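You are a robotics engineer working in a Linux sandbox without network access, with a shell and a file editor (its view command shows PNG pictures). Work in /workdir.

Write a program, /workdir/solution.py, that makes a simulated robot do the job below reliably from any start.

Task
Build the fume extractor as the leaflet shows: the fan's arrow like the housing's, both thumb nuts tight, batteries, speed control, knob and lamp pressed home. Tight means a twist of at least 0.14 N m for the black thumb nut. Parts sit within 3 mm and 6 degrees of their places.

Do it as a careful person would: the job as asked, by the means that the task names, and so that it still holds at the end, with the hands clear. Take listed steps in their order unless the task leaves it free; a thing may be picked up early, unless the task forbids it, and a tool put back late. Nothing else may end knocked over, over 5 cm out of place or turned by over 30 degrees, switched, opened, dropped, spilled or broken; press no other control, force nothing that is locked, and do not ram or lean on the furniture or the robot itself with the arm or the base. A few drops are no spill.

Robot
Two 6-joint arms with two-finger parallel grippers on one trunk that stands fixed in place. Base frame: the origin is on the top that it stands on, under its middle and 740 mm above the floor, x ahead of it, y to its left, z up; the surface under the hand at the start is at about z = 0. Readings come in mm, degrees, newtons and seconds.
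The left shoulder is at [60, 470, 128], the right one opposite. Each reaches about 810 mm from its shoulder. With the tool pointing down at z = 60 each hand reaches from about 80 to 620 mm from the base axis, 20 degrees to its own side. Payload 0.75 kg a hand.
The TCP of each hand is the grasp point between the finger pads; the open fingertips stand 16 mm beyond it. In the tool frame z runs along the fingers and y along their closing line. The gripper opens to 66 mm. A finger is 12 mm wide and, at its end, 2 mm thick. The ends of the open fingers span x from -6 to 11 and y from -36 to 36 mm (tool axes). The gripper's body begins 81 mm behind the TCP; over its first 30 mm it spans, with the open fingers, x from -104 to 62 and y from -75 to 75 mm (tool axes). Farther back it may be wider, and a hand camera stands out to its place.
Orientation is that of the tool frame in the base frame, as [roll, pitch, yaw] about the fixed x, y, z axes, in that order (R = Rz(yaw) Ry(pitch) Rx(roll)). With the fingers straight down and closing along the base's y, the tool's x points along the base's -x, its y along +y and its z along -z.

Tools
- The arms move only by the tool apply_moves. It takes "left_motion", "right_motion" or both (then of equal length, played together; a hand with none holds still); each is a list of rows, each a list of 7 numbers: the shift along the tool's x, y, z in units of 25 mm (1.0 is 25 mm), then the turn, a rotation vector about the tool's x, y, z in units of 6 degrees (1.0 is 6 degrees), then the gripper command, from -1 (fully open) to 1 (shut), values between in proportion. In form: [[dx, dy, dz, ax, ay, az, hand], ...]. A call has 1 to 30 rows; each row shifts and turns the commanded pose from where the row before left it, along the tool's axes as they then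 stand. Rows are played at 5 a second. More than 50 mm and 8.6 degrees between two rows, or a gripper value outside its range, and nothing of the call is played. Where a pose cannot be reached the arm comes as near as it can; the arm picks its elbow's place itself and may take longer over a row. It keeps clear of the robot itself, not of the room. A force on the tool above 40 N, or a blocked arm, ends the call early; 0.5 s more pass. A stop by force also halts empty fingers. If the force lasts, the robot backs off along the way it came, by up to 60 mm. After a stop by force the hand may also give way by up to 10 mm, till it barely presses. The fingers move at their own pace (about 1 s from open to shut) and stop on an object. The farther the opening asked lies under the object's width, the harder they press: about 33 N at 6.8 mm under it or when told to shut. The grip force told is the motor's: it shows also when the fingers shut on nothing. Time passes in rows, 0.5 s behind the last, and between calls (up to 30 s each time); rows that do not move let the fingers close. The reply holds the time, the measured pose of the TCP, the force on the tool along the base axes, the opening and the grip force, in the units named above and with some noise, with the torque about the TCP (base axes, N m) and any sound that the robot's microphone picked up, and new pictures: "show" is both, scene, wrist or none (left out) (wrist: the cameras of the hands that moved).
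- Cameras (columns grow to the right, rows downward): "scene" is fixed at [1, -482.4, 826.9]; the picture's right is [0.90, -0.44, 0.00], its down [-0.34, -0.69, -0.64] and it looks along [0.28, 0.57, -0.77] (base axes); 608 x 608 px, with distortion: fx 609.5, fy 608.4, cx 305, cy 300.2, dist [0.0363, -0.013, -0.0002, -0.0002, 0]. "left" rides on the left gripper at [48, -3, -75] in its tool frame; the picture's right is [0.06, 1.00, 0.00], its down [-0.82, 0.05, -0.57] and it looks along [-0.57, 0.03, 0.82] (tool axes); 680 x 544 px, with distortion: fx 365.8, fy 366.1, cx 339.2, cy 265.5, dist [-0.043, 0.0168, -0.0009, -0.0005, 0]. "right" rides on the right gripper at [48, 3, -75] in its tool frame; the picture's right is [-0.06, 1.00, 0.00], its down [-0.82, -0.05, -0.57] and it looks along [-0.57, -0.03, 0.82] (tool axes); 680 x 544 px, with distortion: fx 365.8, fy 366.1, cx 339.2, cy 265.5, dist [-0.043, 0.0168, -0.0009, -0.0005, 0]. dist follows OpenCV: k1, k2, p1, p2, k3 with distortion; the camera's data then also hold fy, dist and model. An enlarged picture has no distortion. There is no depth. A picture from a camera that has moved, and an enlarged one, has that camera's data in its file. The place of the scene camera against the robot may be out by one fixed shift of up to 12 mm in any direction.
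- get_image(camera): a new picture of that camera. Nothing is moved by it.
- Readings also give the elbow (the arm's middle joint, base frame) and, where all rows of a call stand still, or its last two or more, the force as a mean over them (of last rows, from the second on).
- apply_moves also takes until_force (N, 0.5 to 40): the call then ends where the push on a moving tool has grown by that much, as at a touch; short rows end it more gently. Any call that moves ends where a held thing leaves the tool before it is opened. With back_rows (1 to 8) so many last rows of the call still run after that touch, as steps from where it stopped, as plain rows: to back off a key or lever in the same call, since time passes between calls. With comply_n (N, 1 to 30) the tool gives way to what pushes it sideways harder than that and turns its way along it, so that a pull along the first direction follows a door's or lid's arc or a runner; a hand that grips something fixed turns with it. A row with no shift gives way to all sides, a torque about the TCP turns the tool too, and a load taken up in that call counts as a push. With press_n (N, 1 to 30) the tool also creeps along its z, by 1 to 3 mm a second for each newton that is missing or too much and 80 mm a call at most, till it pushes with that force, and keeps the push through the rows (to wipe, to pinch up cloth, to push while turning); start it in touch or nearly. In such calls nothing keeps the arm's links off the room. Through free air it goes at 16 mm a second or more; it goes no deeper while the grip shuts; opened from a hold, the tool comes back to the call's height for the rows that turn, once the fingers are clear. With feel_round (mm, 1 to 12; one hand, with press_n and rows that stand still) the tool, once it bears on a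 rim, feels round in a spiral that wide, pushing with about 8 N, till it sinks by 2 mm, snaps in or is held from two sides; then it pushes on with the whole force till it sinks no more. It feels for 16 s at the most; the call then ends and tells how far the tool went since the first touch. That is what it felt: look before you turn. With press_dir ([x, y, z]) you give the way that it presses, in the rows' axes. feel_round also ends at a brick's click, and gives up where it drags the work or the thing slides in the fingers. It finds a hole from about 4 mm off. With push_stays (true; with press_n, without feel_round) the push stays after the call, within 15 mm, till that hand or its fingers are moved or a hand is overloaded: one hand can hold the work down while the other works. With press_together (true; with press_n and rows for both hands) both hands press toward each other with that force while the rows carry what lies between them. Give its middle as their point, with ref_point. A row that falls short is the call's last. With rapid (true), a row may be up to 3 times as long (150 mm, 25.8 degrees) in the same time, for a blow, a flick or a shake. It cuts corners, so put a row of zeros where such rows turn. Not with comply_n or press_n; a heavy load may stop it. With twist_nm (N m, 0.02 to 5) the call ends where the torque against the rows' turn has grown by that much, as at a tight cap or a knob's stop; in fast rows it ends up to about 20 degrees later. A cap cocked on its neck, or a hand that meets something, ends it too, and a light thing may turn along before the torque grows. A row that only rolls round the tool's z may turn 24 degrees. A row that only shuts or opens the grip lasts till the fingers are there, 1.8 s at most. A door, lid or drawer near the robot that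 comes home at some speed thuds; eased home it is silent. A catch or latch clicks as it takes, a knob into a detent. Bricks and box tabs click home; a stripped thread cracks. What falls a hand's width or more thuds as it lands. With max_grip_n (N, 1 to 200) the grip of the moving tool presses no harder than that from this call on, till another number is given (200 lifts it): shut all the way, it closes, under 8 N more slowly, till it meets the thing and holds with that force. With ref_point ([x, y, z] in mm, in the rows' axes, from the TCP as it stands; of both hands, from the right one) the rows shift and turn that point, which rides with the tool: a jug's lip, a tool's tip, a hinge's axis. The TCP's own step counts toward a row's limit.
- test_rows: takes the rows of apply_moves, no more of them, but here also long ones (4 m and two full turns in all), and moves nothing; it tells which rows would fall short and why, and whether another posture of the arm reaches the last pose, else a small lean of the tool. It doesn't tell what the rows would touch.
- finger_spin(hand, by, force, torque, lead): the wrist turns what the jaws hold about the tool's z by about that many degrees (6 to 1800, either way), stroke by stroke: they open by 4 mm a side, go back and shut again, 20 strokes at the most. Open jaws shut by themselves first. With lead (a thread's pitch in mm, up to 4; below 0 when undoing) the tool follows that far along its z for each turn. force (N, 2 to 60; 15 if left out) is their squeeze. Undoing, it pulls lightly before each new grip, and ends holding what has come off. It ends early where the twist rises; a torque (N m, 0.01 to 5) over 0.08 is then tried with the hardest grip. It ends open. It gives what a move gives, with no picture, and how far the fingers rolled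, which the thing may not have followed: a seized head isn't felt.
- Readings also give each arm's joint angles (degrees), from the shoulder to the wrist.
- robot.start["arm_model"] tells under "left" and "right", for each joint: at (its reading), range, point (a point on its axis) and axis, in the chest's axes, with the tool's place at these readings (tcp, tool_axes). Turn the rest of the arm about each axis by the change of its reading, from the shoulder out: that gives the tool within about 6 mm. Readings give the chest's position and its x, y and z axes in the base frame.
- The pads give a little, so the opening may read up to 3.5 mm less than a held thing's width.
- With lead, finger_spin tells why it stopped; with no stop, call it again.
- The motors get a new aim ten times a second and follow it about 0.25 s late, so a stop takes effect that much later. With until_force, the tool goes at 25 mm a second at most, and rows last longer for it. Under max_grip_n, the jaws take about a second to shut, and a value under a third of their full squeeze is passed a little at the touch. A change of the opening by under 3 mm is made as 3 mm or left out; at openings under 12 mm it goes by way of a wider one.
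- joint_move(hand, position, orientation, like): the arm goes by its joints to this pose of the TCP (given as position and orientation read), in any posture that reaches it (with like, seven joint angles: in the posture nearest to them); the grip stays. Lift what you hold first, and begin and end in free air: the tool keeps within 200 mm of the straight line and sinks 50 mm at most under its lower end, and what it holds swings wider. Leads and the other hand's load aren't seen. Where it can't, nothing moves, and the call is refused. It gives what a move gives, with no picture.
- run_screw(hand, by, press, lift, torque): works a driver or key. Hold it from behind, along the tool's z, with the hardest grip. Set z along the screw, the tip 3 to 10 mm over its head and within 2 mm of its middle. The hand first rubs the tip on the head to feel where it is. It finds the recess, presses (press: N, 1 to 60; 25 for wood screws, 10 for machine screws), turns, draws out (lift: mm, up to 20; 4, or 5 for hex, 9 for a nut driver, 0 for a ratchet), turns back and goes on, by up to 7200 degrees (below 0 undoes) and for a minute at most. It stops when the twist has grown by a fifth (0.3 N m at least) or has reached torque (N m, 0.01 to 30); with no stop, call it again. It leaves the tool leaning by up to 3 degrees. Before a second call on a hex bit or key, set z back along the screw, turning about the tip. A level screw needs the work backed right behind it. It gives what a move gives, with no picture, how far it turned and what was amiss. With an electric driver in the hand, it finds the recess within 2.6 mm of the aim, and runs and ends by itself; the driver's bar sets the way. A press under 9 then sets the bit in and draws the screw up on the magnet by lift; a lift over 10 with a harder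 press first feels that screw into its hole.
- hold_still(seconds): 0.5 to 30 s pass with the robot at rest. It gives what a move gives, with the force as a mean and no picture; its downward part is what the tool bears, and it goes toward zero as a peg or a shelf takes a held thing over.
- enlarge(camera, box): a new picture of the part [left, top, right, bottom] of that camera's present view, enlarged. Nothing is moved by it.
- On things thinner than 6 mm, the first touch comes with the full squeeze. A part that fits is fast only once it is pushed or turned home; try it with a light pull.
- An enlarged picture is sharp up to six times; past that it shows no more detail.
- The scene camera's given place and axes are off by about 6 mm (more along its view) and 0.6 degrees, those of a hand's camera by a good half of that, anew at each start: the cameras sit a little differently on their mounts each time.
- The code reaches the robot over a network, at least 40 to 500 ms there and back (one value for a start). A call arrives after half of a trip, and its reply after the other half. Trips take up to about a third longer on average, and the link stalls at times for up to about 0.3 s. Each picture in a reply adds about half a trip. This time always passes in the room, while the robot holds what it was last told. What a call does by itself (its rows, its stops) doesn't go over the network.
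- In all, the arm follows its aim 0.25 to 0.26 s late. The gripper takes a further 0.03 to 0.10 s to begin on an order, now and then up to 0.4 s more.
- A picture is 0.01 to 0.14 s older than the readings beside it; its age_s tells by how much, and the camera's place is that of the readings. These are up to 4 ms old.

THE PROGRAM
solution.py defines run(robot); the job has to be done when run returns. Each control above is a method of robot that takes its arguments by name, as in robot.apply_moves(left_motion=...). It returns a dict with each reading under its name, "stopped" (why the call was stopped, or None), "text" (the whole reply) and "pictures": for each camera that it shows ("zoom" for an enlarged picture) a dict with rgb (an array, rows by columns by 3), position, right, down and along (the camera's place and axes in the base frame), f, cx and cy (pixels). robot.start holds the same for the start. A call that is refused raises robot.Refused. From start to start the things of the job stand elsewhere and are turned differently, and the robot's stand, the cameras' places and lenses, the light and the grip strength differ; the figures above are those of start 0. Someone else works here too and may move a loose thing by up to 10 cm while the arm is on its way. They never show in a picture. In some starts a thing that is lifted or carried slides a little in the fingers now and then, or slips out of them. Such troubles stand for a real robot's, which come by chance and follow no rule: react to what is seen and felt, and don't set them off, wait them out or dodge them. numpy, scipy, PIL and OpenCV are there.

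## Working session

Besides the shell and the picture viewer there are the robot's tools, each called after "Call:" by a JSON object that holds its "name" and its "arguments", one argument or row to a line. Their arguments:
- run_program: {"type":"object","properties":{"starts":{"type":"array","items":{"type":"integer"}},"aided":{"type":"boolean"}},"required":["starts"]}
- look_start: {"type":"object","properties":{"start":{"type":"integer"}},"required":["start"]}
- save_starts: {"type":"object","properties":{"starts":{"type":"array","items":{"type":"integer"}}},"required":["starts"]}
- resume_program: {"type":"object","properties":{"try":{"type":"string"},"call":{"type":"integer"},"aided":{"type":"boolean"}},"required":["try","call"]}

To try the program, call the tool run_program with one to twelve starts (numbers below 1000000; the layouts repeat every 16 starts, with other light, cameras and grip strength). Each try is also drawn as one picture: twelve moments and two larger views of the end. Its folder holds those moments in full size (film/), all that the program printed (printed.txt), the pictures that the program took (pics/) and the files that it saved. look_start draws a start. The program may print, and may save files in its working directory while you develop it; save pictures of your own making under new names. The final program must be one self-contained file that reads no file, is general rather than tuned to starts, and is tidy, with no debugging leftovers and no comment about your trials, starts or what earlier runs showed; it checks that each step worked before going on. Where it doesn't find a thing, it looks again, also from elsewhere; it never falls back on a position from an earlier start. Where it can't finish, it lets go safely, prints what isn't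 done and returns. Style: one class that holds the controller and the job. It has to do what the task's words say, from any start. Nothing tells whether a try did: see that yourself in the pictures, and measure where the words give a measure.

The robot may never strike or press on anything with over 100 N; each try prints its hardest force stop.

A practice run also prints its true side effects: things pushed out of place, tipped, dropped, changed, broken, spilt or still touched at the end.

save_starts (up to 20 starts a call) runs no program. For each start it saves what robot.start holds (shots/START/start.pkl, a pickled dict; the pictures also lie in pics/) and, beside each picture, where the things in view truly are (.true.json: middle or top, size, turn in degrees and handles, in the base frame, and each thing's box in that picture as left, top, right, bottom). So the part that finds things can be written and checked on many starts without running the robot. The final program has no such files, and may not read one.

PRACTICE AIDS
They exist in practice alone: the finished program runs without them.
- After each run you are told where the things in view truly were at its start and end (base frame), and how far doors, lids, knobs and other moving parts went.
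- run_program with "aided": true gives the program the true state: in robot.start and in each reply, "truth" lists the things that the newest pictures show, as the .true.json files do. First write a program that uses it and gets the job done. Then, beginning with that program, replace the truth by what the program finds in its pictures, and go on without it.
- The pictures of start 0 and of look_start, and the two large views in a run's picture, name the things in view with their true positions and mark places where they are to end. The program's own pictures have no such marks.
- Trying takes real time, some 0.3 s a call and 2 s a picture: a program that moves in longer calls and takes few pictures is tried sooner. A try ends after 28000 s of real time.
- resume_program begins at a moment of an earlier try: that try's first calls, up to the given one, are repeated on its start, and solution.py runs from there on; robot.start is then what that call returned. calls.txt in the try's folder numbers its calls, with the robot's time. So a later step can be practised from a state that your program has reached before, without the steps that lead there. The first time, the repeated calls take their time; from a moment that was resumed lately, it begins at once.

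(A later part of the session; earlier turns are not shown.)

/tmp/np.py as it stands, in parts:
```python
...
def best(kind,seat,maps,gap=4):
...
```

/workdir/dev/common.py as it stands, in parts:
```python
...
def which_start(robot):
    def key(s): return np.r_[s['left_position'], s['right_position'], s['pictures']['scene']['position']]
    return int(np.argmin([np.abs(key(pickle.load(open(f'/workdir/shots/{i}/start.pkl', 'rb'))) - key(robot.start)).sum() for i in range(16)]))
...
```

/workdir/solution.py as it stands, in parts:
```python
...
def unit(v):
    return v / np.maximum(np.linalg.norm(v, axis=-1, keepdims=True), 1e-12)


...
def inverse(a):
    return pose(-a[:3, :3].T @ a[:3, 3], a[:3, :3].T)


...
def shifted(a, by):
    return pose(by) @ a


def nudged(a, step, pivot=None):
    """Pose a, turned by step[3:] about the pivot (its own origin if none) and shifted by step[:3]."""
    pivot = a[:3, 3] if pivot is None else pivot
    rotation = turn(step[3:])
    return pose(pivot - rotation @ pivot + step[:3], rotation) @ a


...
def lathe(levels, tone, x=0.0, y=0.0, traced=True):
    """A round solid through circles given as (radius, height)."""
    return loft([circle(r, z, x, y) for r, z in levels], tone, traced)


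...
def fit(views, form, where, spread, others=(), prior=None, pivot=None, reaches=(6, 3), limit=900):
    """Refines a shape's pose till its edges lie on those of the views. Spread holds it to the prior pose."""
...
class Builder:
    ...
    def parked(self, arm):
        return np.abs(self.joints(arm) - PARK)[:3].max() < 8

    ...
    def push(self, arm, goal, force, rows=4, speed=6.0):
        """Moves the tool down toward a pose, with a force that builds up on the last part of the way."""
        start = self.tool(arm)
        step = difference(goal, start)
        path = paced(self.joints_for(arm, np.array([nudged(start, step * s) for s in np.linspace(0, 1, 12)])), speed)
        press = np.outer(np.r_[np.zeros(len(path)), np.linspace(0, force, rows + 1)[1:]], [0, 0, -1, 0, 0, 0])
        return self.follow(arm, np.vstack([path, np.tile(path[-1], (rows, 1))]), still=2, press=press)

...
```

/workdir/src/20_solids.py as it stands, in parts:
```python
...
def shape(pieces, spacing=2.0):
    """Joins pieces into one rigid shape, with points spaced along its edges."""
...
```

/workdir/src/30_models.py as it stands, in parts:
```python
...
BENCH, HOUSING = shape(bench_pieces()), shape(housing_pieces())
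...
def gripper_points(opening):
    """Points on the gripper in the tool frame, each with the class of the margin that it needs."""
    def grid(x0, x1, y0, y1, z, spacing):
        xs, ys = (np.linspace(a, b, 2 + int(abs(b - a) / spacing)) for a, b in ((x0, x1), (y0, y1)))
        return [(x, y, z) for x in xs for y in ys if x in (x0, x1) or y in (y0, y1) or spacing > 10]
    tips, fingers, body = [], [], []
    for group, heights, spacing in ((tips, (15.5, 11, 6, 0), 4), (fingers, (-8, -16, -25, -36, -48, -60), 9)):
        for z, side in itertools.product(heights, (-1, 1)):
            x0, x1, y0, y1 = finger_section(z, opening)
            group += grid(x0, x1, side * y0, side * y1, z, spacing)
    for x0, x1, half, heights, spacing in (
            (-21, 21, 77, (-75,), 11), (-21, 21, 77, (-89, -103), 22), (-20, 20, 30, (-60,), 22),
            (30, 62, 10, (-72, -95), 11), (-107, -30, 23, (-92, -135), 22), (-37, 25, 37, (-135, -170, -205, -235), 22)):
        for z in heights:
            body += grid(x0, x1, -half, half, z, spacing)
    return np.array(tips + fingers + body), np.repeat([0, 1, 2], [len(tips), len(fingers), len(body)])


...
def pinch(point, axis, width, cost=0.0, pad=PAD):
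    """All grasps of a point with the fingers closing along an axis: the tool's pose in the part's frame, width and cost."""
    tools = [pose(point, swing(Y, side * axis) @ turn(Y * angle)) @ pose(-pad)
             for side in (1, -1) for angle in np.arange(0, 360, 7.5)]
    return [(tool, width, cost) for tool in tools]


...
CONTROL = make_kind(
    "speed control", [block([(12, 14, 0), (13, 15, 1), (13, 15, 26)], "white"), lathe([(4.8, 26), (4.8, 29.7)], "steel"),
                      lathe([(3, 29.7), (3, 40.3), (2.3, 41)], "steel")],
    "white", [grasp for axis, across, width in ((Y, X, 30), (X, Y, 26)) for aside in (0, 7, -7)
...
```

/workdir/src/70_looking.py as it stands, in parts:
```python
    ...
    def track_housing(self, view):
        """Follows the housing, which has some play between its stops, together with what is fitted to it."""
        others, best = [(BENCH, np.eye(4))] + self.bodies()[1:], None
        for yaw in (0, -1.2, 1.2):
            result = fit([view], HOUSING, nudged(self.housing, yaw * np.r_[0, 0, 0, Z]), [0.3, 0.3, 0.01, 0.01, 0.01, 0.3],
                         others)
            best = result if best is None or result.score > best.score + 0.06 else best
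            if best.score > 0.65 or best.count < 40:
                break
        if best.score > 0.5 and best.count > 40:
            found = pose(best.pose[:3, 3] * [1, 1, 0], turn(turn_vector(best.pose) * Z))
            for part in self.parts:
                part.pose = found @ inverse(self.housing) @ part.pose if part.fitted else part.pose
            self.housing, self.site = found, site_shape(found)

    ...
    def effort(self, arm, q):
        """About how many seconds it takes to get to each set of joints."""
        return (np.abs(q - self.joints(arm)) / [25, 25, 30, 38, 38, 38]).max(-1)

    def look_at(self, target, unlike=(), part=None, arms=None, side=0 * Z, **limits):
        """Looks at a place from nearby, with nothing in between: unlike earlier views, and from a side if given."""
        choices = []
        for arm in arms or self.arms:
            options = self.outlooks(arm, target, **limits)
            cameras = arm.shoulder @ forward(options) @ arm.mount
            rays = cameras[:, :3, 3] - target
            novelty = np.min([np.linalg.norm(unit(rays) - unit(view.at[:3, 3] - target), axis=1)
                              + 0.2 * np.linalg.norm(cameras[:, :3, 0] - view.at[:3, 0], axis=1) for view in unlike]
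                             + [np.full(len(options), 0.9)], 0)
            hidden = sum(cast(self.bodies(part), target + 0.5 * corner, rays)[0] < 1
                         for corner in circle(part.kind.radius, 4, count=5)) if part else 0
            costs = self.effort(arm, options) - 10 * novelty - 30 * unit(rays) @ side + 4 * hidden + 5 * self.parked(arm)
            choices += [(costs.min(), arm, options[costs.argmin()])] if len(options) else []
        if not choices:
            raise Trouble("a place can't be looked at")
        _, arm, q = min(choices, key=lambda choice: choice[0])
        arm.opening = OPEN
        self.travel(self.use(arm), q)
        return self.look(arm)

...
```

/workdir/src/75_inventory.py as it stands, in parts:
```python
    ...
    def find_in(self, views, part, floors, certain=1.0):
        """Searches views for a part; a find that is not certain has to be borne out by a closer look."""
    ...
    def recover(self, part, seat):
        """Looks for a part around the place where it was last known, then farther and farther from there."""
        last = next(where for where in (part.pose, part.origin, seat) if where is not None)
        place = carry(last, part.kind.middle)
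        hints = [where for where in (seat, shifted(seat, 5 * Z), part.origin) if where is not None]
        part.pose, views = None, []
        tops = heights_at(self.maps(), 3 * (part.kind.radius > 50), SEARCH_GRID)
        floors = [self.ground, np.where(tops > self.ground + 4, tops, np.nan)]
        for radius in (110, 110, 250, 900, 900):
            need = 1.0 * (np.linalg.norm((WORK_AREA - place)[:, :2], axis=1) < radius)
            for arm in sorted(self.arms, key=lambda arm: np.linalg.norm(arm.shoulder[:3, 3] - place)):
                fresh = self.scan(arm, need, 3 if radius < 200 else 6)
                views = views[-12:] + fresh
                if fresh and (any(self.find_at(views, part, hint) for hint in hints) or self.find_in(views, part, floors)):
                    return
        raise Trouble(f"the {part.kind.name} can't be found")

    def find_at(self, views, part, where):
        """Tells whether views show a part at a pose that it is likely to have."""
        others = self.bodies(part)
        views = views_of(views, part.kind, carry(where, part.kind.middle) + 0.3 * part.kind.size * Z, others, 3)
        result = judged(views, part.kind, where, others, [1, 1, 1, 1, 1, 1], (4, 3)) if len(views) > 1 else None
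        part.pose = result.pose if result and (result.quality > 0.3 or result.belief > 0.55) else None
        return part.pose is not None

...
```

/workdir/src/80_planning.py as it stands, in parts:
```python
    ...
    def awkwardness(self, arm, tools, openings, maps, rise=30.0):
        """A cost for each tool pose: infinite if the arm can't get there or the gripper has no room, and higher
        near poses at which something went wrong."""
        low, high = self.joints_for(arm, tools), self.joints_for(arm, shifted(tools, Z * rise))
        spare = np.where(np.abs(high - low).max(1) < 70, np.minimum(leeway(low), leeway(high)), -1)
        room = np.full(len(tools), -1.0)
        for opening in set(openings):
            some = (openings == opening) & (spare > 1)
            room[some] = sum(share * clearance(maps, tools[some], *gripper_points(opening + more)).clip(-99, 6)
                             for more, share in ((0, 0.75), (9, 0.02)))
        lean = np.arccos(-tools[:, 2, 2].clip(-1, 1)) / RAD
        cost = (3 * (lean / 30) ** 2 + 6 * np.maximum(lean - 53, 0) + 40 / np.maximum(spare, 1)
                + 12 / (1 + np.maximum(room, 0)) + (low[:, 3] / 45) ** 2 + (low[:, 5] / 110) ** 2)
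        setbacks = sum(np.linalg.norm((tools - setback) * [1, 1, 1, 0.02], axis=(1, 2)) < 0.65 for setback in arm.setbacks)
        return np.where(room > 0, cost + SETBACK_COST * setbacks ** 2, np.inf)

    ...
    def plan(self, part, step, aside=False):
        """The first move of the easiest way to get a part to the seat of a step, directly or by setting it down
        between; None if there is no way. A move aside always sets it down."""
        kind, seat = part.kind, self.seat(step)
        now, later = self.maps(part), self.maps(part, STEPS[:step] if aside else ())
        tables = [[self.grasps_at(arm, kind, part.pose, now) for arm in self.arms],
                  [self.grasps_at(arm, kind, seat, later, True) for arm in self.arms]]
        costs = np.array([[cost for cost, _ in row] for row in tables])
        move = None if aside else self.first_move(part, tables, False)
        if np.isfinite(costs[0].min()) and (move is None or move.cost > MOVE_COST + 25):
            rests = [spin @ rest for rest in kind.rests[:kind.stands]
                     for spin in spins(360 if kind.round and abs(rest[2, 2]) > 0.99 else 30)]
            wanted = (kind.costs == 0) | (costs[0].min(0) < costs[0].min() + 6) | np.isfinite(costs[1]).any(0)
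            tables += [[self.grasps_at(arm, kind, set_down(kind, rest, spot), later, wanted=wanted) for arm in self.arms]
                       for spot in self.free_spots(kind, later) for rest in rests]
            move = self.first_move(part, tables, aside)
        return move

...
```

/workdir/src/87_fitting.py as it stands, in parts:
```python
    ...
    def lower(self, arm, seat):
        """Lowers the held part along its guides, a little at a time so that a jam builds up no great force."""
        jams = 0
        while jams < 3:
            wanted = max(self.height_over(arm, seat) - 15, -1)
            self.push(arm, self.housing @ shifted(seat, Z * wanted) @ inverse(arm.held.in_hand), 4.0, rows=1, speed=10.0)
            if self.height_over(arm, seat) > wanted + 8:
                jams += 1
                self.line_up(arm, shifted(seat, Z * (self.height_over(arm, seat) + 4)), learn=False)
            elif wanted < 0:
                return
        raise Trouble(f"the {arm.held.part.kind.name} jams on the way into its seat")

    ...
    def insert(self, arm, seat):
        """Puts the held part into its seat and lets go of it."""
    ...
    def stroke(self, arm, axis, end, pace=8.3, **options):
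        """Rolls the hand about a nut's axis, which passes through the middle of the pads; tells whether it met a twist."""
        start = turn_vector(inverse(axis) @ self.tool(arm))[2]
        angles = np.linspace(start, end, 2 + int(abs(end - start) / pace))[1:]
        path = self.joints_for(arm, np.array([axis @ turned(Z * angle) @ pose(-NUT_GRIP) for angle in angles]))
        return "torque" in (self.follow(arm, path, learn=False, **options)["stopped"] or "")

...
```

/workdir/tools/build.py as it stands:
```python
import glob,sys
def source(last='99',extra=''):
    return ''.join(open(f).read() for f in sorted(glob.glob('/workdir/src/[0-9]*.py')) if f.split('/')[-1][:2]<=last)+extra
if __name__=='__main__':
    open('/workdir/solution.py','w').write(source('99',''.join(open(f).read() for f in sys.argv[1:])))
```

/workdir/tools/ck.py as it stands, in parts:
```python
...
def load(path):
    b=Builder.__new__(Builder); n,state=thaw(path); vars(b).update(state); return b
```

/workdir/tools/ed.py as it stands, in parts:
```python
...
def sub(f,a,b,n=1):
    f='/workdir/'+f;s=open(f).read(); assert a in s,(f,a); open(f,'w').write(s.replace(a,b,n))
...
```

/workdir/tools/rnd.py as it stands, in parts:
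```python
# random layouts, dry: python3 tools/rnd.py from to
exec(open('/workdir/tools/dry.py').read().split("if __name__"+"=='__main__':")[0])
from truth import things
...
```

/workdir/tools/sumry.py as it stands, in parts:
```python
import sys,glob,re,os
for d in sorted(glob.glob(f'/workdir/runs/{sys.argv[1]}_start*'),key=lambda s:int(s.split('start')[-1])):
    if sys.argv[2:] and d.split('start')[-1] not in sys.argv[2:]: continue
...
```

```bash
cd /workdir && python3 - <<'E'
import sys; sys.path.insert(0,'/workdir/tools')
from ed import sub, method
f='src/30_models.py'
sub(f,'''(-107, -30, 23, (-92, -135), 22), (-37, 25, 37, (-135, -170, -205, -235), 22)):''','''(-107, -30, 23, (-92, -135), 22),
            (-37, 25, 37, (-135, -170, -205, -235), 22)):''')
sub(f,'''"""All grasps of a point with the fingers closing along an axis: the tool's pose in the part's frame, width and cost."""''','''"""All grasps of a part's point with the fingers closing along an axis: the tool's pose, width and cost."""''')
sub(f,'''"white"), lathe([(4.8, 26), (4.8, 29.7)], "steel"),
                      lathe([(3, 29.7), (3, 40.3), (2.3, 41)], "steel")],''','''"white"),
                      lathe([(4.8, 26), (4.8, 29.7)], "steel"), lathe([(3, 29.7), (3, 40.3), (2.3, 41)], "steel")],''')
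f='src/70_looking.py'
sub(f,'''            result = fit([view], HOUSING, nudged(self.housing, yaw * np.r_[0, 0, 0, Z]), [0.3, 0.3, 0.01, 0.01, 0.01, 0.3],
                         others)''','''            start = nudged(self.housing, yaw * np.r_[0, 0, 0, Z])
            result = fit([view], HOUSING, start, [0.3, 0.3, 0.01, 0.01, 0.01, 0.3], others)''')
sub(f,'''costs = self.effort(arm, options) - 10 * novelty - 30 * unit(rays) @ side + 4 * hidden + 5 * self.parked(arm)''','''costs = self.effort(arm, options) + 5 * self.parked(arm) + 4 * hidden
            costs -= 10 * novelty + 30 * unit(rays) @ side''')
sub('src/75_inventory.py','''if fresh and (any(self.find_at(views, part, hint) for hint in hints) or self.find_in(views, part, floors)):''','''if fresh and (any(self.find_at(views, part, hint) for hint in hints)
                              or self.find_in(views, part, floors)):''')
f='src/80_planning.py'
sub(f,'''< 0.65 for setback in arm.setbacks)''','''< 0.65
                       for setback in arm.setbacks)''')
sub(f,'''wanted=wanted) for arm in self.arms]
                       for spot in''','''wanted=wanted)
                        for arm in self.arms] for spot in''')
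f='src/87_fitting.py'
sub(f,'''            self.push(arm, self.housing @ shifted(seat, Z * wanted) @ inverse(arm.held.in_hand), 4.0, rows=1, speed=10.0)''','''            tool = self.housing @ shifted(seat, Z * wanted) @ inverse(arm.held.in_hand)
            self.push(arm, tool, 4.0, rows=1, speed=10.0)''')
sub(f,'''"""Rolls the hand about a nut's axis, which passes through the middle of the pads; tells whether it met a twist."""''','''"""Rolls the hand about a nut's axis, which passes between the pads; tells whether it met a twist."""''')
E
python3 tools/build.py; awk 'length>120{print FILENAME":"FNR": "length}' solution.py; python3 - <<'E'
import re,ast
s=open('/workdir/solution.py').read(); t=ast.parse(s)
print('triple blank', [s[:m.start()].count('\n') for m in re.finditer(r'\n\n\n\n',s)], 'double blank in class',[s[:m.start()].count('\n') for m in re.finditer(r'\n\n\n    [#d@]',s)], 'no blank before section',[s[:m.start()].count('\n') for m in re.finditer(r'[^\n]\n *# -----',s)])
names=[n.name for n in ast.walk(t) if isinstance(n,(ast.FunctionDef,ast.ClassDef))]+[x.id for n in t.body if isinstance(n,ast.Assign) for tg in n.targets for x in ast.walk(tg) if isinstance(x,ast.Name)]
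print('unused',[n for n in names if len(re.findall(r'\b'+n+r'\b',s))<2])
for f in ast.walk(t):
    if isinstance(f,ast.FunctionDef):
        st={x.id for x in ast.walk(f) if isinstance(x,ast.Name) and isinstance(x.ctx,ast.Store)}|{a.arg for a in f.args.args}; ld={x.id for x in ast.walk(f) if isinstance(x,ast.Name) and isinstance(x.ctx,ast.Load)}
        if st-ld-{'_','self'}: print(f.name,st-ld-{'_','self'})
print(repr(s[-120:]))
E
cat > /tmp/t2.py <<'E'
exec(open('/workdir/tools/ck.py').read())
import glob
for ck in ('131','146','165'):
    b=load(f'/workdir/runs/021_start17/ck{ck}.pkl')
cks=sorted(glob.glob('/workdir/runs/021_start17/ck*.pkl'),key=lambda p:int(p.split('ck')[-1][:-4]))
print([p.split('/')[-1] for p in cks])
E
python3 /tmp/t2.py; timeout 200 python3 tools/rnd.py 216 219 | cut -c1-200
```

```text
triple blank [] double blank in class [] no blank before section []
unused ['run']
gripper_points {'group'}
' contextlib.suppress(*self.faults):\n                return self.withdraw()\n\n\ndef run(robot):\n    Builder(robot).build()\n'
['ck46.pkl', 'ck63.pkl', 'ck104.pkl', 'ck131.pkl', 'ck146.pkl', 'ck165.pkl', 'ck184.pkl', 'ck208.pkl', 'ck227.pkl', 'ck255.pkl', 'ck263.pkl']
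== 216  SLIDE kno 9 fan| lid| thu| thu| batl38>52 bat| batr0>0 bat| spel12>12 spel48>42| lam| knor11>11 kno|The fume extractor is built.
    41 s
== 217  SLIDE fan 9 TIP fanr41>49 fan| lid| thu| thu| batr38>52 bat| batl0>0 batl38>53| sper45>45 spe| lamr38>48| kno|The fume extractor is built.
    39 s
== 218  fanl15>15 fan| lid| thu| thu| batr37>52 bat| batr37>52 bat| sper0>0 sper48>42| lam| kno|The fume extractor is built.
    44 s
```

```bash
cd /workdir && python3 tools/build.py && cp solution.py keep/final022.py && md5sum solution.py && grep -c "pickle\|open(" solution.py
```

```text
f885317b8c2102f9ee5d14125106f842  solution.py
0
```

Call:
{"name": "run_program", "arguments": {
  "starts": [48,52,57,58,59,49]
}}

```text
start 48: the program ran to its end; ended at 1629 s after 725 calls; force stops 0; side effects: none; picture: runs/022_start48/film.png
truly, at the start (base frame, mm): intake grille middle [278.0, 377.0, 59.0], turned -90.0 degrees; fleece filter middle [278.0, 332.0, 59.0], turned -90.0 degrees; pleated filter middle [278.0, 284.0, 59.0], turned -90.0 degrees; carbon filter middle [278.0, 232.0, 59.0], turned -90.0 degrees; extractor fan middle [278.0, 174.0, 52.0], turned -90.0 degrees; intake grille middle [393.0, 377.0, 59.0], turned -90.0 degrees; extractor lid middle [419.0, 277.0, 30.0], turned 78.0 degrees; black thumb nut middle [292.0, -301.0, 14.0], turned 22.0 degrees; slide-in battery middle [387.0, 151.0, 18.0], turned 177.0 degrees; black thumb nut middle [190.0, -22.0, 8.0], turned 100.0 degrees; slide-in battery middle [227.0, -242.0, 18.0], turned 76.0 degrees; speed control middle [152.0, -149.0, 13.0], turned -21.0 degrees; speed knob middle [350.0, -95.0, 16.0], turned 16.0 degrees; pilot lamp middle [220.0, -297.0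, 16.0], turned -55.0 degrees; extractor housing middle [306.0, 22.0, 67.0], turned -90.0 degrees; extractor work board middle [338.0, 32.0, 13.0], turned -90.0 degrees
truly, at the end (base frame, mm): intake grille middle [334.0, 77.0, 61.0], turned -91.0 degrees; extractor lid middle [333.0, 22.0, 116.0], turned 89.0 degrees; black thumb nut middle [377.0, 22.0, 120.0], turned -36.0 degrees; slide-in battery middle [255.0, 54.0, 53.0], turned 89.0 degrees; black thumb nut middle [288.0, 23.0, 120.0], turned -85.0 degrees; slide-in battery middle [256.0, 96.0, 53.0], turned 89.0 degrees; speed control middle [254.0, 2.0, 39.0], turned 89.0 degrees; speed knob middle [254.0, 2.0, 56.0], turned -118.0 degrees; pilot lamp middle [254.0, -46.0, 46.0], turned 138.0 degrees; blue work t-shirt middle [351.0, -477.0, 44.0], its own corners (two of the hem, then the upper outer ends) [[342.0, -383.0, 3.0], [370.0, -488.0, 2.0], [221.0, -396.0, 12.0], [410.0, -408.0, 1.0]], the middle of its top edge [318.0, -587.0, 5.0], 12% lying open
speed control: the speed control is not where it was
The fume extractor is built.

start 52: the program ran to its end; ended at 1920 s after 803 calls; force stops 0; side effects: none; picture: runs/022_start52/film.png
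truly, at the start (base frame, mm): intake grille middle [278.0, 377.0, 59.0], turned -90.0 degrees; fleece filter middle [278.0, 332.0, 59.0], turned -90.0 degrees; pleated filter middle [278.0, 284.0, 59.0], turned -90.0 degrees; carbon filter middle [278.0, 232.0, 59.0], turned -90.0 degrees; extractor fan middle [125.0, 178.0, 13.0], turned -5.0 degrees; intake grille middle [393.0, 377.0, 59.0], turned -90.0 degrees; extractor lid middle [403.0, 257.0, 30.0], turned -90.0 degrees; black thumb nut middle [209.0, -157.0, 14.0], turned 21.0 degrees; slide-in battery middle [451.0, 87.0, 18.0], turned 5.0 degrees; black thumb nut middle [378.0, -305.0, 14.0], turned 83.0 degrees; slide-in battery middle [157.0, -113.0, 10.0], turned 93.0 degrees; speed control middle [129.0, -42.0, 13.0], turned 102.0 degrees; speed knob middle [452.0, -33.0, 16.0], turned 30.0 degrees; pilot lamp middle [319.0, -337.0, 16.0], turned 30.0 degrees; extractor housing middle [306.0, 22.0, 67.0], turned -90.0 degrees; extractor work board middle [338.0, 32.0, 13.0], turned -90.0 degrees
truly, at the end (base frame, mm): fleece filter middle [333.0, 60.0, 61.0], turned -89.0 degrees; intake grille middle [332.0, 77.0, 61.0], turned -89.0 degrees; extractor lid middle [332.0, 22.0, 116.0], turned -89.0 degrees; black thumb nut middle [288.0, 22.0, 120.0], turned -13.0 degrees; slide-in battery middle [254.0, 93.0, 53.0], turned 91.0 degrees; black thumb nut middle [377.0, 23.0, 120.0], turned 134.0 degrees; slide-in battery middle [255.0, 52.0, 53.0], turned 91.0 degrees; speed control middle [255.0, 0.0, 39.0], turned 91.0 degrees; speed knob middle [255.0, 0.0, 56.0], turned -86.0 degrees; pilot lamp middle [256.0, -48.0, 46.0], turned 158.0 degrees; blue work t-shirt middle [351.0, -477.0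, 44.0], its own corners (two of the hem, then the upper outer ends) [[342.0, -383.0, 3.0], [370.0, -488.0, 2.0], [221.0, -396.0, 12.0], [410.0, -408.0, 1.0]], the middle of its top edge [318.0, -587.0, 5.0], 12% lying open
thumb nut: the thumb nut is not where it was
The fume extractor is built.

start 57: the program ran to its end; ended at 2011 s after 844 calls; force stops 0; side effects: none; picture: runs/022_start57/film.png
truly, at the start (base frame, mm): intake grille middle [278.0, 377.0, 59.0], turned -90.0 degrees; fleece filter middle [278.0, 332.0, 59.0], turned -90.0 degrees; pleated filter middle [278.0, 284.0, 59.0], turned -90.0 degrees; carbon filter middle [278.0, 232.0, 59.0], turned -90.0 degrees; extractor fan middle [149.0, 282.0, 40.0], turned 89.0 degrees; intake grille middle [393.0, 377.0, 59.0], turned -90.0 degrees; extractor lid middle [442.0, 259.0, 30.0], turned 84.0 degrees; black thumb nut middle [311.0, -233.0, 14.0], turned -114.0 degrees; slide-in battery middle [417.0, 76.0, 18.0], turned 97.0 degrees; black thumb nut middle [275.0, -299.0, 14.0], turned -61.0 degrees; slide-in battery middle [237.0, -98.0, 18.0], turned 179.0 degrees; speed control middle [349.0, -338.0, 21.0], turned 116.0 degrees; speed knob middle [459.0, -65.0, 16.0], turned 166.0 degrees; pilot lamp middle [410.0, -290.0, 16.0], turned -85.0 degrees; extractor housing middle [306.0, 22.0, 67.0], turned -90.0 degrees; extractor work board middle [338.0, 32.0, 13.0], turned -90.0 degrees
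truly, at the end (base frame, mm): fleece filter middle [332.0, 60.0, 61.0], turned -90.0 degrees; intake grille middle [333.0, 77.0, 61.0], turned -90.0 degrees; extractor lid middle [333.0, 22.0, 116.0], turned 90.0 degrees; black thumb nut middle [377.0, 22.0, 120.0], turned -180.0 degrees; slide-in battery middle [255.0, 94.0, 54.0], turned 90.0 degrees; black thumb nut middle [288.0, 22.0, 120.0], turned -74.0 degrees; slide-in battery middle [255.0, 52.0, 53.0], turned 90.0 degrees; speed control middle [255.0, 0.0, 39.0], turned 90.0 degrees; speed knob middle [255.0, 0.0, 56.0], turned 139.0 degrees; pilot lamp middle [255.0, -48.0, 46.0], turned 168.0 degrees; blue work t-shirt middle [350.0, -477.0, 44.0], its own corners (two of the hem, then the upper outer ends) [[342.0, -383.0, 3.0], [370.0, -488.0, 2.0], [221.0, -396.0, 12.0], [410.0, -408.0, 1.0]], the middle of its top edge [318.0, -587.0, 5.0], 12% lying open
The fume extractor is built.

start 58: the program ran to its end; ended at 1847 s after 849 calls; force stops 0; side effects: none; picture: runs/022_start58/film.png
truly, at the start (base frame, mm): intake grille middle [278.0, 377.0, 59.0], turned -90.0 degrees; fleece filter middle [278.0, 332.0, 59.0], turned -90.0 degrees; pleated filter middle [278.0, 284.0, 59.0], turned -90.0 degrees; carbon filter middle [278.0, 232.0, 59.0], turned -90.0 degrees; extractor fan middle [205.0, 338.0, 48.0], turned 173.0 degrees; intake grille middle [393.0, 377.0, 59.0], turned -90.0 degrees; extractor lid middle [416.0, 294.0, 30.0], turned -177.0 degrees; black thumb nut middle [205.0, -142.0, 14.0], turned 25.0 degrees; slide-in battery middle [484.0, -84.0, 17.0], turned 0.0 degrees; black thumb nut middle [323.0, -350.0, 14.0], turned 6.0 degrees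; slide-in battery middle [159.0, -161.0, 10.0], turned 6.0 degrees; speed control middle [66.0, -194.0, 13.0], turned 27.0 degrees; speed knob middle [410.0, 138.0, 16.0], turned 130.0 degrees; pilot lamp middle [206.0, -288.0, 16.0], turned -80.0 degrees; extractor housing middle [306.0, 22.0, 67.0], turned -90.0 degrees; extractor work board middle [338.0, 32.0, 13.0], turned -90.0 degrees
truly, at the end (base frame, mm): intake grille middle [334.0, -34.0, 61.0], turned -89.0 degrees; extractor lid middle [332.0, 23.0, 116.0], turned 91.0 degrees; black thumb nut middle [377.0, 23.0, 120.0], turned 22.0 degrees; slide-in battery middle [253.0, 93.0, 54.0], turned 91.0 degrees; black thumb nut middle [288.0, 21.0, 120.0], turned -38.0 degrees; slide-in battery middle [254.0, 51.0, 53.0], turned 91.0 degrees; speed control middle [255.0, -1.0, 39.0], turned 91.0 degrees; speed knob middle [255.0, -1.0, 56.0], turned -46.0 degrees; pilot lamp middle [256.0, -49.0, 46.0], turned 149.0 degrees; blue work t-shirt middle [351.0, -477.0, 44.0], its own corners (two of the hem, then the upper outer ends) [[342.0, -383.0, 3.0], [370.0, -488.0, 2.0], [221.0, -396.0, 12.0], [410.0, -408.0, 1.0]], the middle of its top edge [318.0, -587.0, 5.0], 12% lying open
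fan: the fan does not go into its seat
The fume extractor is built.

start 59: the program ran to its end; ended at 1572 s after 764 calls; force stops 0; side effects: none; picture: runs/022_start59/film.png
truly, at the start (base frame, mm): intake grille middle [278.0, 377.0, 59.0], turned -90.0 degrees; fleece filter middle [278.0, 332.0, 59.0], turned -90.0 degrees; pleated filter middle [278.0, 284.0, 59.0], turned -90.0 degrees; carbon filter middle [278.0, 232.0, 59.0], turned -90.0 degrees; extractor fan middle [200.0, 155.0, 48.0], turned 179.0 degrees; intake grille middle [393.0, 377.0, 59.0], turned -90.0 degrees; extractor lid middle [422.0, 274.0, 30.0], turned -91.0 degrees; black thumb nut middle [444.0, -242.0, 14.0], turned -104.0 degrees; slide-in battery middle [417.0, 100.0, 18.0], turned 42.0 degrees; black thumb nut middle [191.0, -186.0, 10.0], turned -125.0 degrees; slide-in battery middle [373.0, -238.0, 18.0], turned 169.0 degrees; speed control middle [311.0, -289.0, 21.0], turned -58.0 degrees; speed knob middle [429.0, -129.0, 16.0], turned -36.0 degrees; pilot lamp middle [139.0, -266.0, 8.0], turned -10.0 degrees; blue work t-shirt middle [351.0, -477.0, 44.0], its own corners (two of the hem, then the upper outer ends) [[342.0, -383.0, 3.0], [370.0, -488.0, 2.0], [221.0, -396.0, 12.0], [410.0, -408.0, 1.0]], the middle of its top edge [318.0, -587.0, 5.0], 12% lying open; extractor housing middle [306.0, 22.0, 67.0], turned -90.0 degrees
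truly, at the end (base frame, mm): intake grille middle [332.0, -32.0, 61.0], turned -91.0 degrees; extractor fan middle [333.0, -6.0, 54.0], turned -91.0 degrees; extractor lid middle [334.0, 22.0, 116.0], turned -91.0 degrees; black thumb nut middle [377.0, 22.0, 120.0], turned -95.0 degrees; slide-in battery middle [255.0, 54.0, 53.0], turned 89.0 degrees; black thumb nut middle [288.0, 23.0, 120.0], turned 91.0 degrees; slide-in battery middle [256.0, 96.0, 53.0], turned 89.0 degrees; speed control middle [255.0, 2.0, 39.0], turned 89.0 degrees; speed knob middle [255.0, 2.0, 56.0], turned 110.0 degrees; pilot lamp middle [254.0, -46.0, 46.0], turned -176.0 degrees; blue work t-shirt middle [351.0, -477.0, 44.0], its own corners (two of the hem, then the upper outer ends) [[342.0, -383.0, 3.0], [370.0, -488.0, 2.0], [221.0, -396.0, 12.0], [410.0, -408.0, 1.0]], the middle of its top edge [318.0, -587.0, 5.0], 12% lying open
The fume extractor is built.

start 49: the program ran to its end; ended at 1678 s after 788 calls; force stops 0; side effects: none; picture: runs/022_start49/film.png
truly, at the start (base frame, mm): intake grille middle [278.0, 377.0, 59.0], turned -90.0 degrees; fleece filter middle [278.0, 332.0, 59.0], turned -90.0 degrees; pleated filter middle [278.0, 284.0, 59.0], turned -90.0 degrees; carbon filter middle [278.0, 232.0, 59.0], turned -90.0 degrees; extractor fan middle [153.0, 283.0, 40.0], turned -124.0 degrees; intake grille middle [393.0, 377.0, 59.0], turned -90.0 degrees; extractor lid middle [403.0, 257.0, 30.0], turned -90.0 degrees; black thumb nut middle [410.0, -237.0, 14.0], turned 123.0 degrees; slide-in battery middle [476.0, -59.0, 20.0], turned 153.0 degrees; black thumb nut middle [270.0, -142.0, 14.0], turned -26.0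 degrees; slide-in battery middle [218.0, -302.0, 18.0], turned 95.0 degrees; speed control middle [207.0, -215.0, 21.0], turned -76.0 degrees; speed knob middle [415.0, -79.0, 16.0], turned -25.0 degrees; pilot lamp middle [401.0, -295.0, 16.0], turned -173.0 degrees; extractor housing middle [306.0, 22.0, 67.0], turned -90.0 degrees; extractor work board middle [338.0, 32.0, 13.0], turned -90.0 degrees
truly, at the end (base frame, mm): fleece filter middle [332.0, 61.0, 61.0], turned -90.0 degrees; intake grille middle [333.0, 77.0, 61.0], turned -90.0 degrees; extractor lid middle [332.0, 23.0, 116.0], turned -90.0 degrees; black thumb nut middle [377.0, 23.0, 120.0], turned 122.0 degrees; slide-in battery middle [254.0, 94.0, 53.0], turned 90.0 degrees; black thumb nut middle [288.0, 23.0, 120.0], turned -47.0 degrees; slide-in battery middle [254.0, 52.0, 53.0], turned -90.0 degrees; speed control middle [254.0, 0.0, 39.0], turned 90.0 degrees; speed knob middle [254.0, 0.0, 56.0], turned 150.0 degrees; pilot lamp middle [254.0, -48.0, 46.0], turned 145.0 degrees; blue work t-shirt middle [351.0, -477.0, 44.0], its own corners (two of the hem, then the upper outer ends) [[342.0, -383.0, 3.0], [370.0, -488.0, 2.0], [221.0, -396.0, 12.0], [410.0, -408.0, 1.0]], the middle of its top edge [318.0, -587.0, 5.0], 12% lying open
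The fume extractor is built.
```

```bash
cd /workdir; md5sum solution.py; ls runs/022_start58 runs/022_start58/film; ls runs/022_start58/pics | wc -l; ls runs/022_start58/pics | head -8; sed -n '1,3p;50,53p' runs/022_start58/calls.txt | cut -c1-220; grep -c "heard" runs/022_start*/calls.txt
```

```text
f885317b8c2102f9ee5d14125106f842  solution.py
runs/022_start58:
calls.txt
film
film.png
pics
printed.txt
solution.py

runs/022_start58/film:
00_0s.png
01_48s.png
02_82s.png
03_197s.png
04_305s.png
05_430s.png
06_657s.png
07_866s.png
08_1076s.png
09_1342s.png
10_1571s.png
11_1847s.png
324
000_left.json
000_left.png
000_right.json
000_right.png
000_scene.json
000_scene.png
006_right.json
006_right.png
1 1.8 s joint_move
2 4.3 s apply_moves
3 5.2 s joint_move
50 168.6 s apply_moves
51 174.1 s apply_moves
52 175.0 s apply_moves
53 178.5 s apply_moves
runs/022_start48/calls.txt:0
runs/022_start49/calls.txt:0
runs/022_start52/calls.txt:0
runs/022_start57/calls.txt:0
runs/022_start58/calls.txt:0
runs/022_start59/calls.txt:0
```

View /workdir/runs/022_start58/film.png

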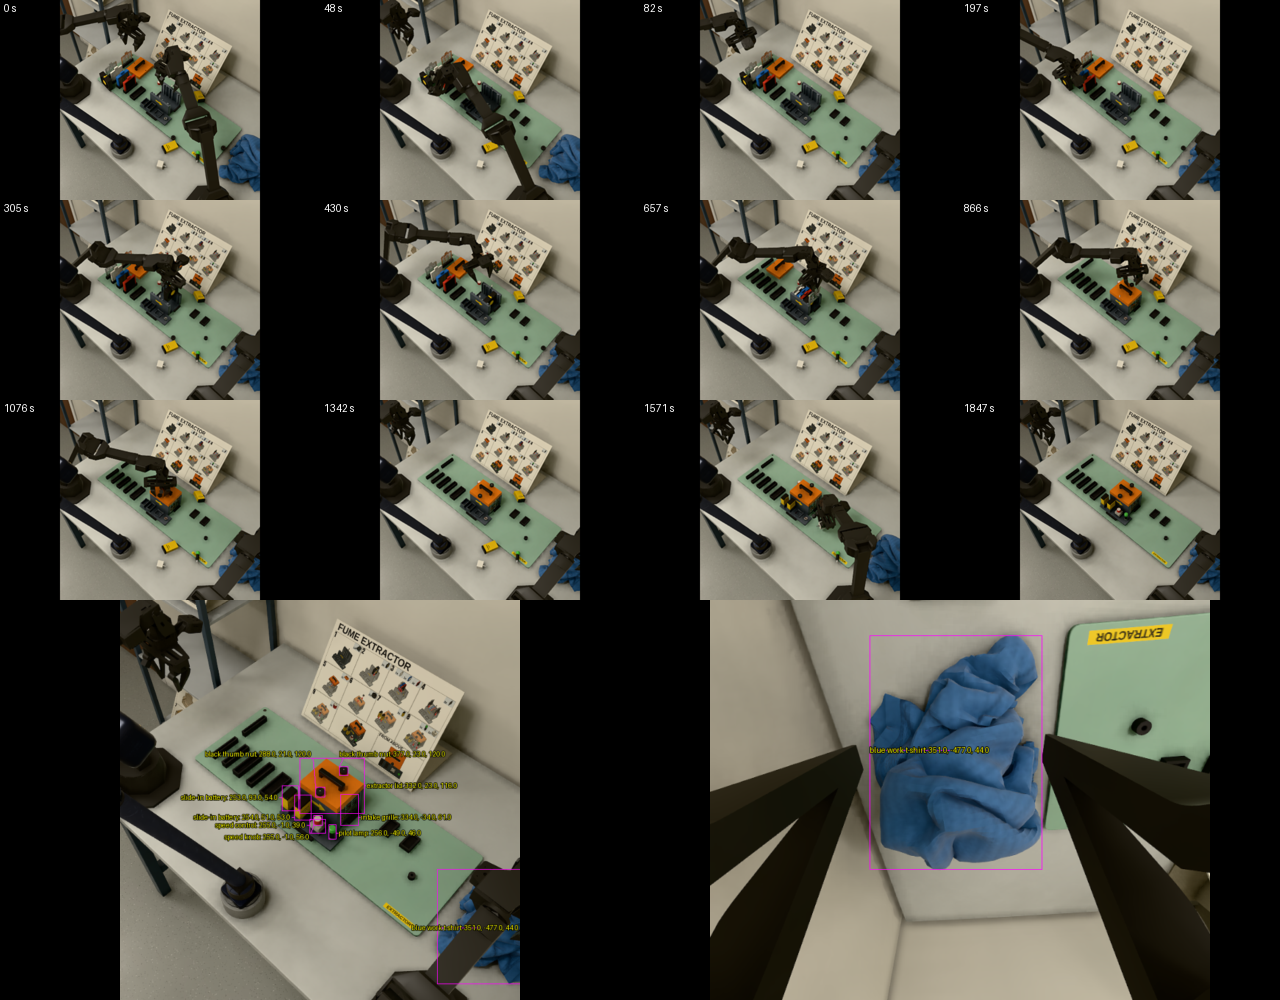

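```bash
cd /workdir && cat runs/022_start58/pics/006_right.json | head -c 600; cat > tools/duct.py <<'E'
# montage of the filled duct before the lid goes on: python3 tools/duct.py NNN
import sys,glob,json,cv2,numpy as np
tiles=[]
for d in sorted(glob.glob(f'/workdir/runs/{sys.argv[1]}_start*')):
    s=int(d.split('start')[-1]);y0=-28 if s%16==15 else 22;best=(-1,None)
    for f in sorted(glob.glob(d+'/pics/*_[lr]*.png')):
        c=json.load(open(f[:-4]+'.json'));R=np.array([c['right'],c['down'],c['along']]);e=np.array(c['position'])
        g=np.stack(np.meshgrid(np.linspace(85,-85,420),np.linspace(75,-75,370)),-1)
        P=np.dstack([333+g[...,1],y0+g[...,0],np.full(g.shape[:2],94.)]);L=(P-e)@R.T
        if L[...,2].min()<20 or np.linalg.norm(e-[333,y0,94])>330: continue
        uv=(L[...,:2]/L[...,2:]*c['f']+[c['cx'],c['cy']]).astype(np.float32)
        im=cv2.remap(cv2.imread(f),uv,None,cv2.INTER_LINEAR);h,sa,v=cv2.split(cv2.cvtColor(im,cv2.COLOR_BGR2HSV))
        m=lambda a,b:((h>=a)&(h<=b)&(sa>130)&(v>60))[70:300,40:380].sum()
        score=min(m(19,31)/500,m(98,118)/5000,(m(0,5)+m(172,180))/3500,1)*(m(8,16)<1500)
        score+=int(f.split('/')[-1].split('_')[0])*1e-3*(score>.45)
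        if score>best[0]: best=(score,cv2.putText(im,f'{s} {f.split("/")[-1][:-4]}',(4,16),0,.55,(0,255,255),1))
    tiles.append(best[1])
tiles+=[0*tiles[0]]*(-len(tiles)%3)
cv2.imwrite('/tmp/a.png',np.vstack([np.hstack(tiles[i:i+3]) for i in range(0,len(tiles),3)]))
E
python3 tools/duct.py 022
```

```text
{"position": [239.1, -8.3, 331.7], "right": [0.1156, 0.9887, 0.0952], "down": [0.8445, -0.1483, 0.5148], "along": [0.5231, 0.0209, -0.8521], "f": 365.8, "cx": 339.2, "cy": 265.5, "fy": 366.1, "dist": [-0.043, 0.0168, -0.0009, -0.0005, 0], "model": "radial", "age_s": 0.029}
```

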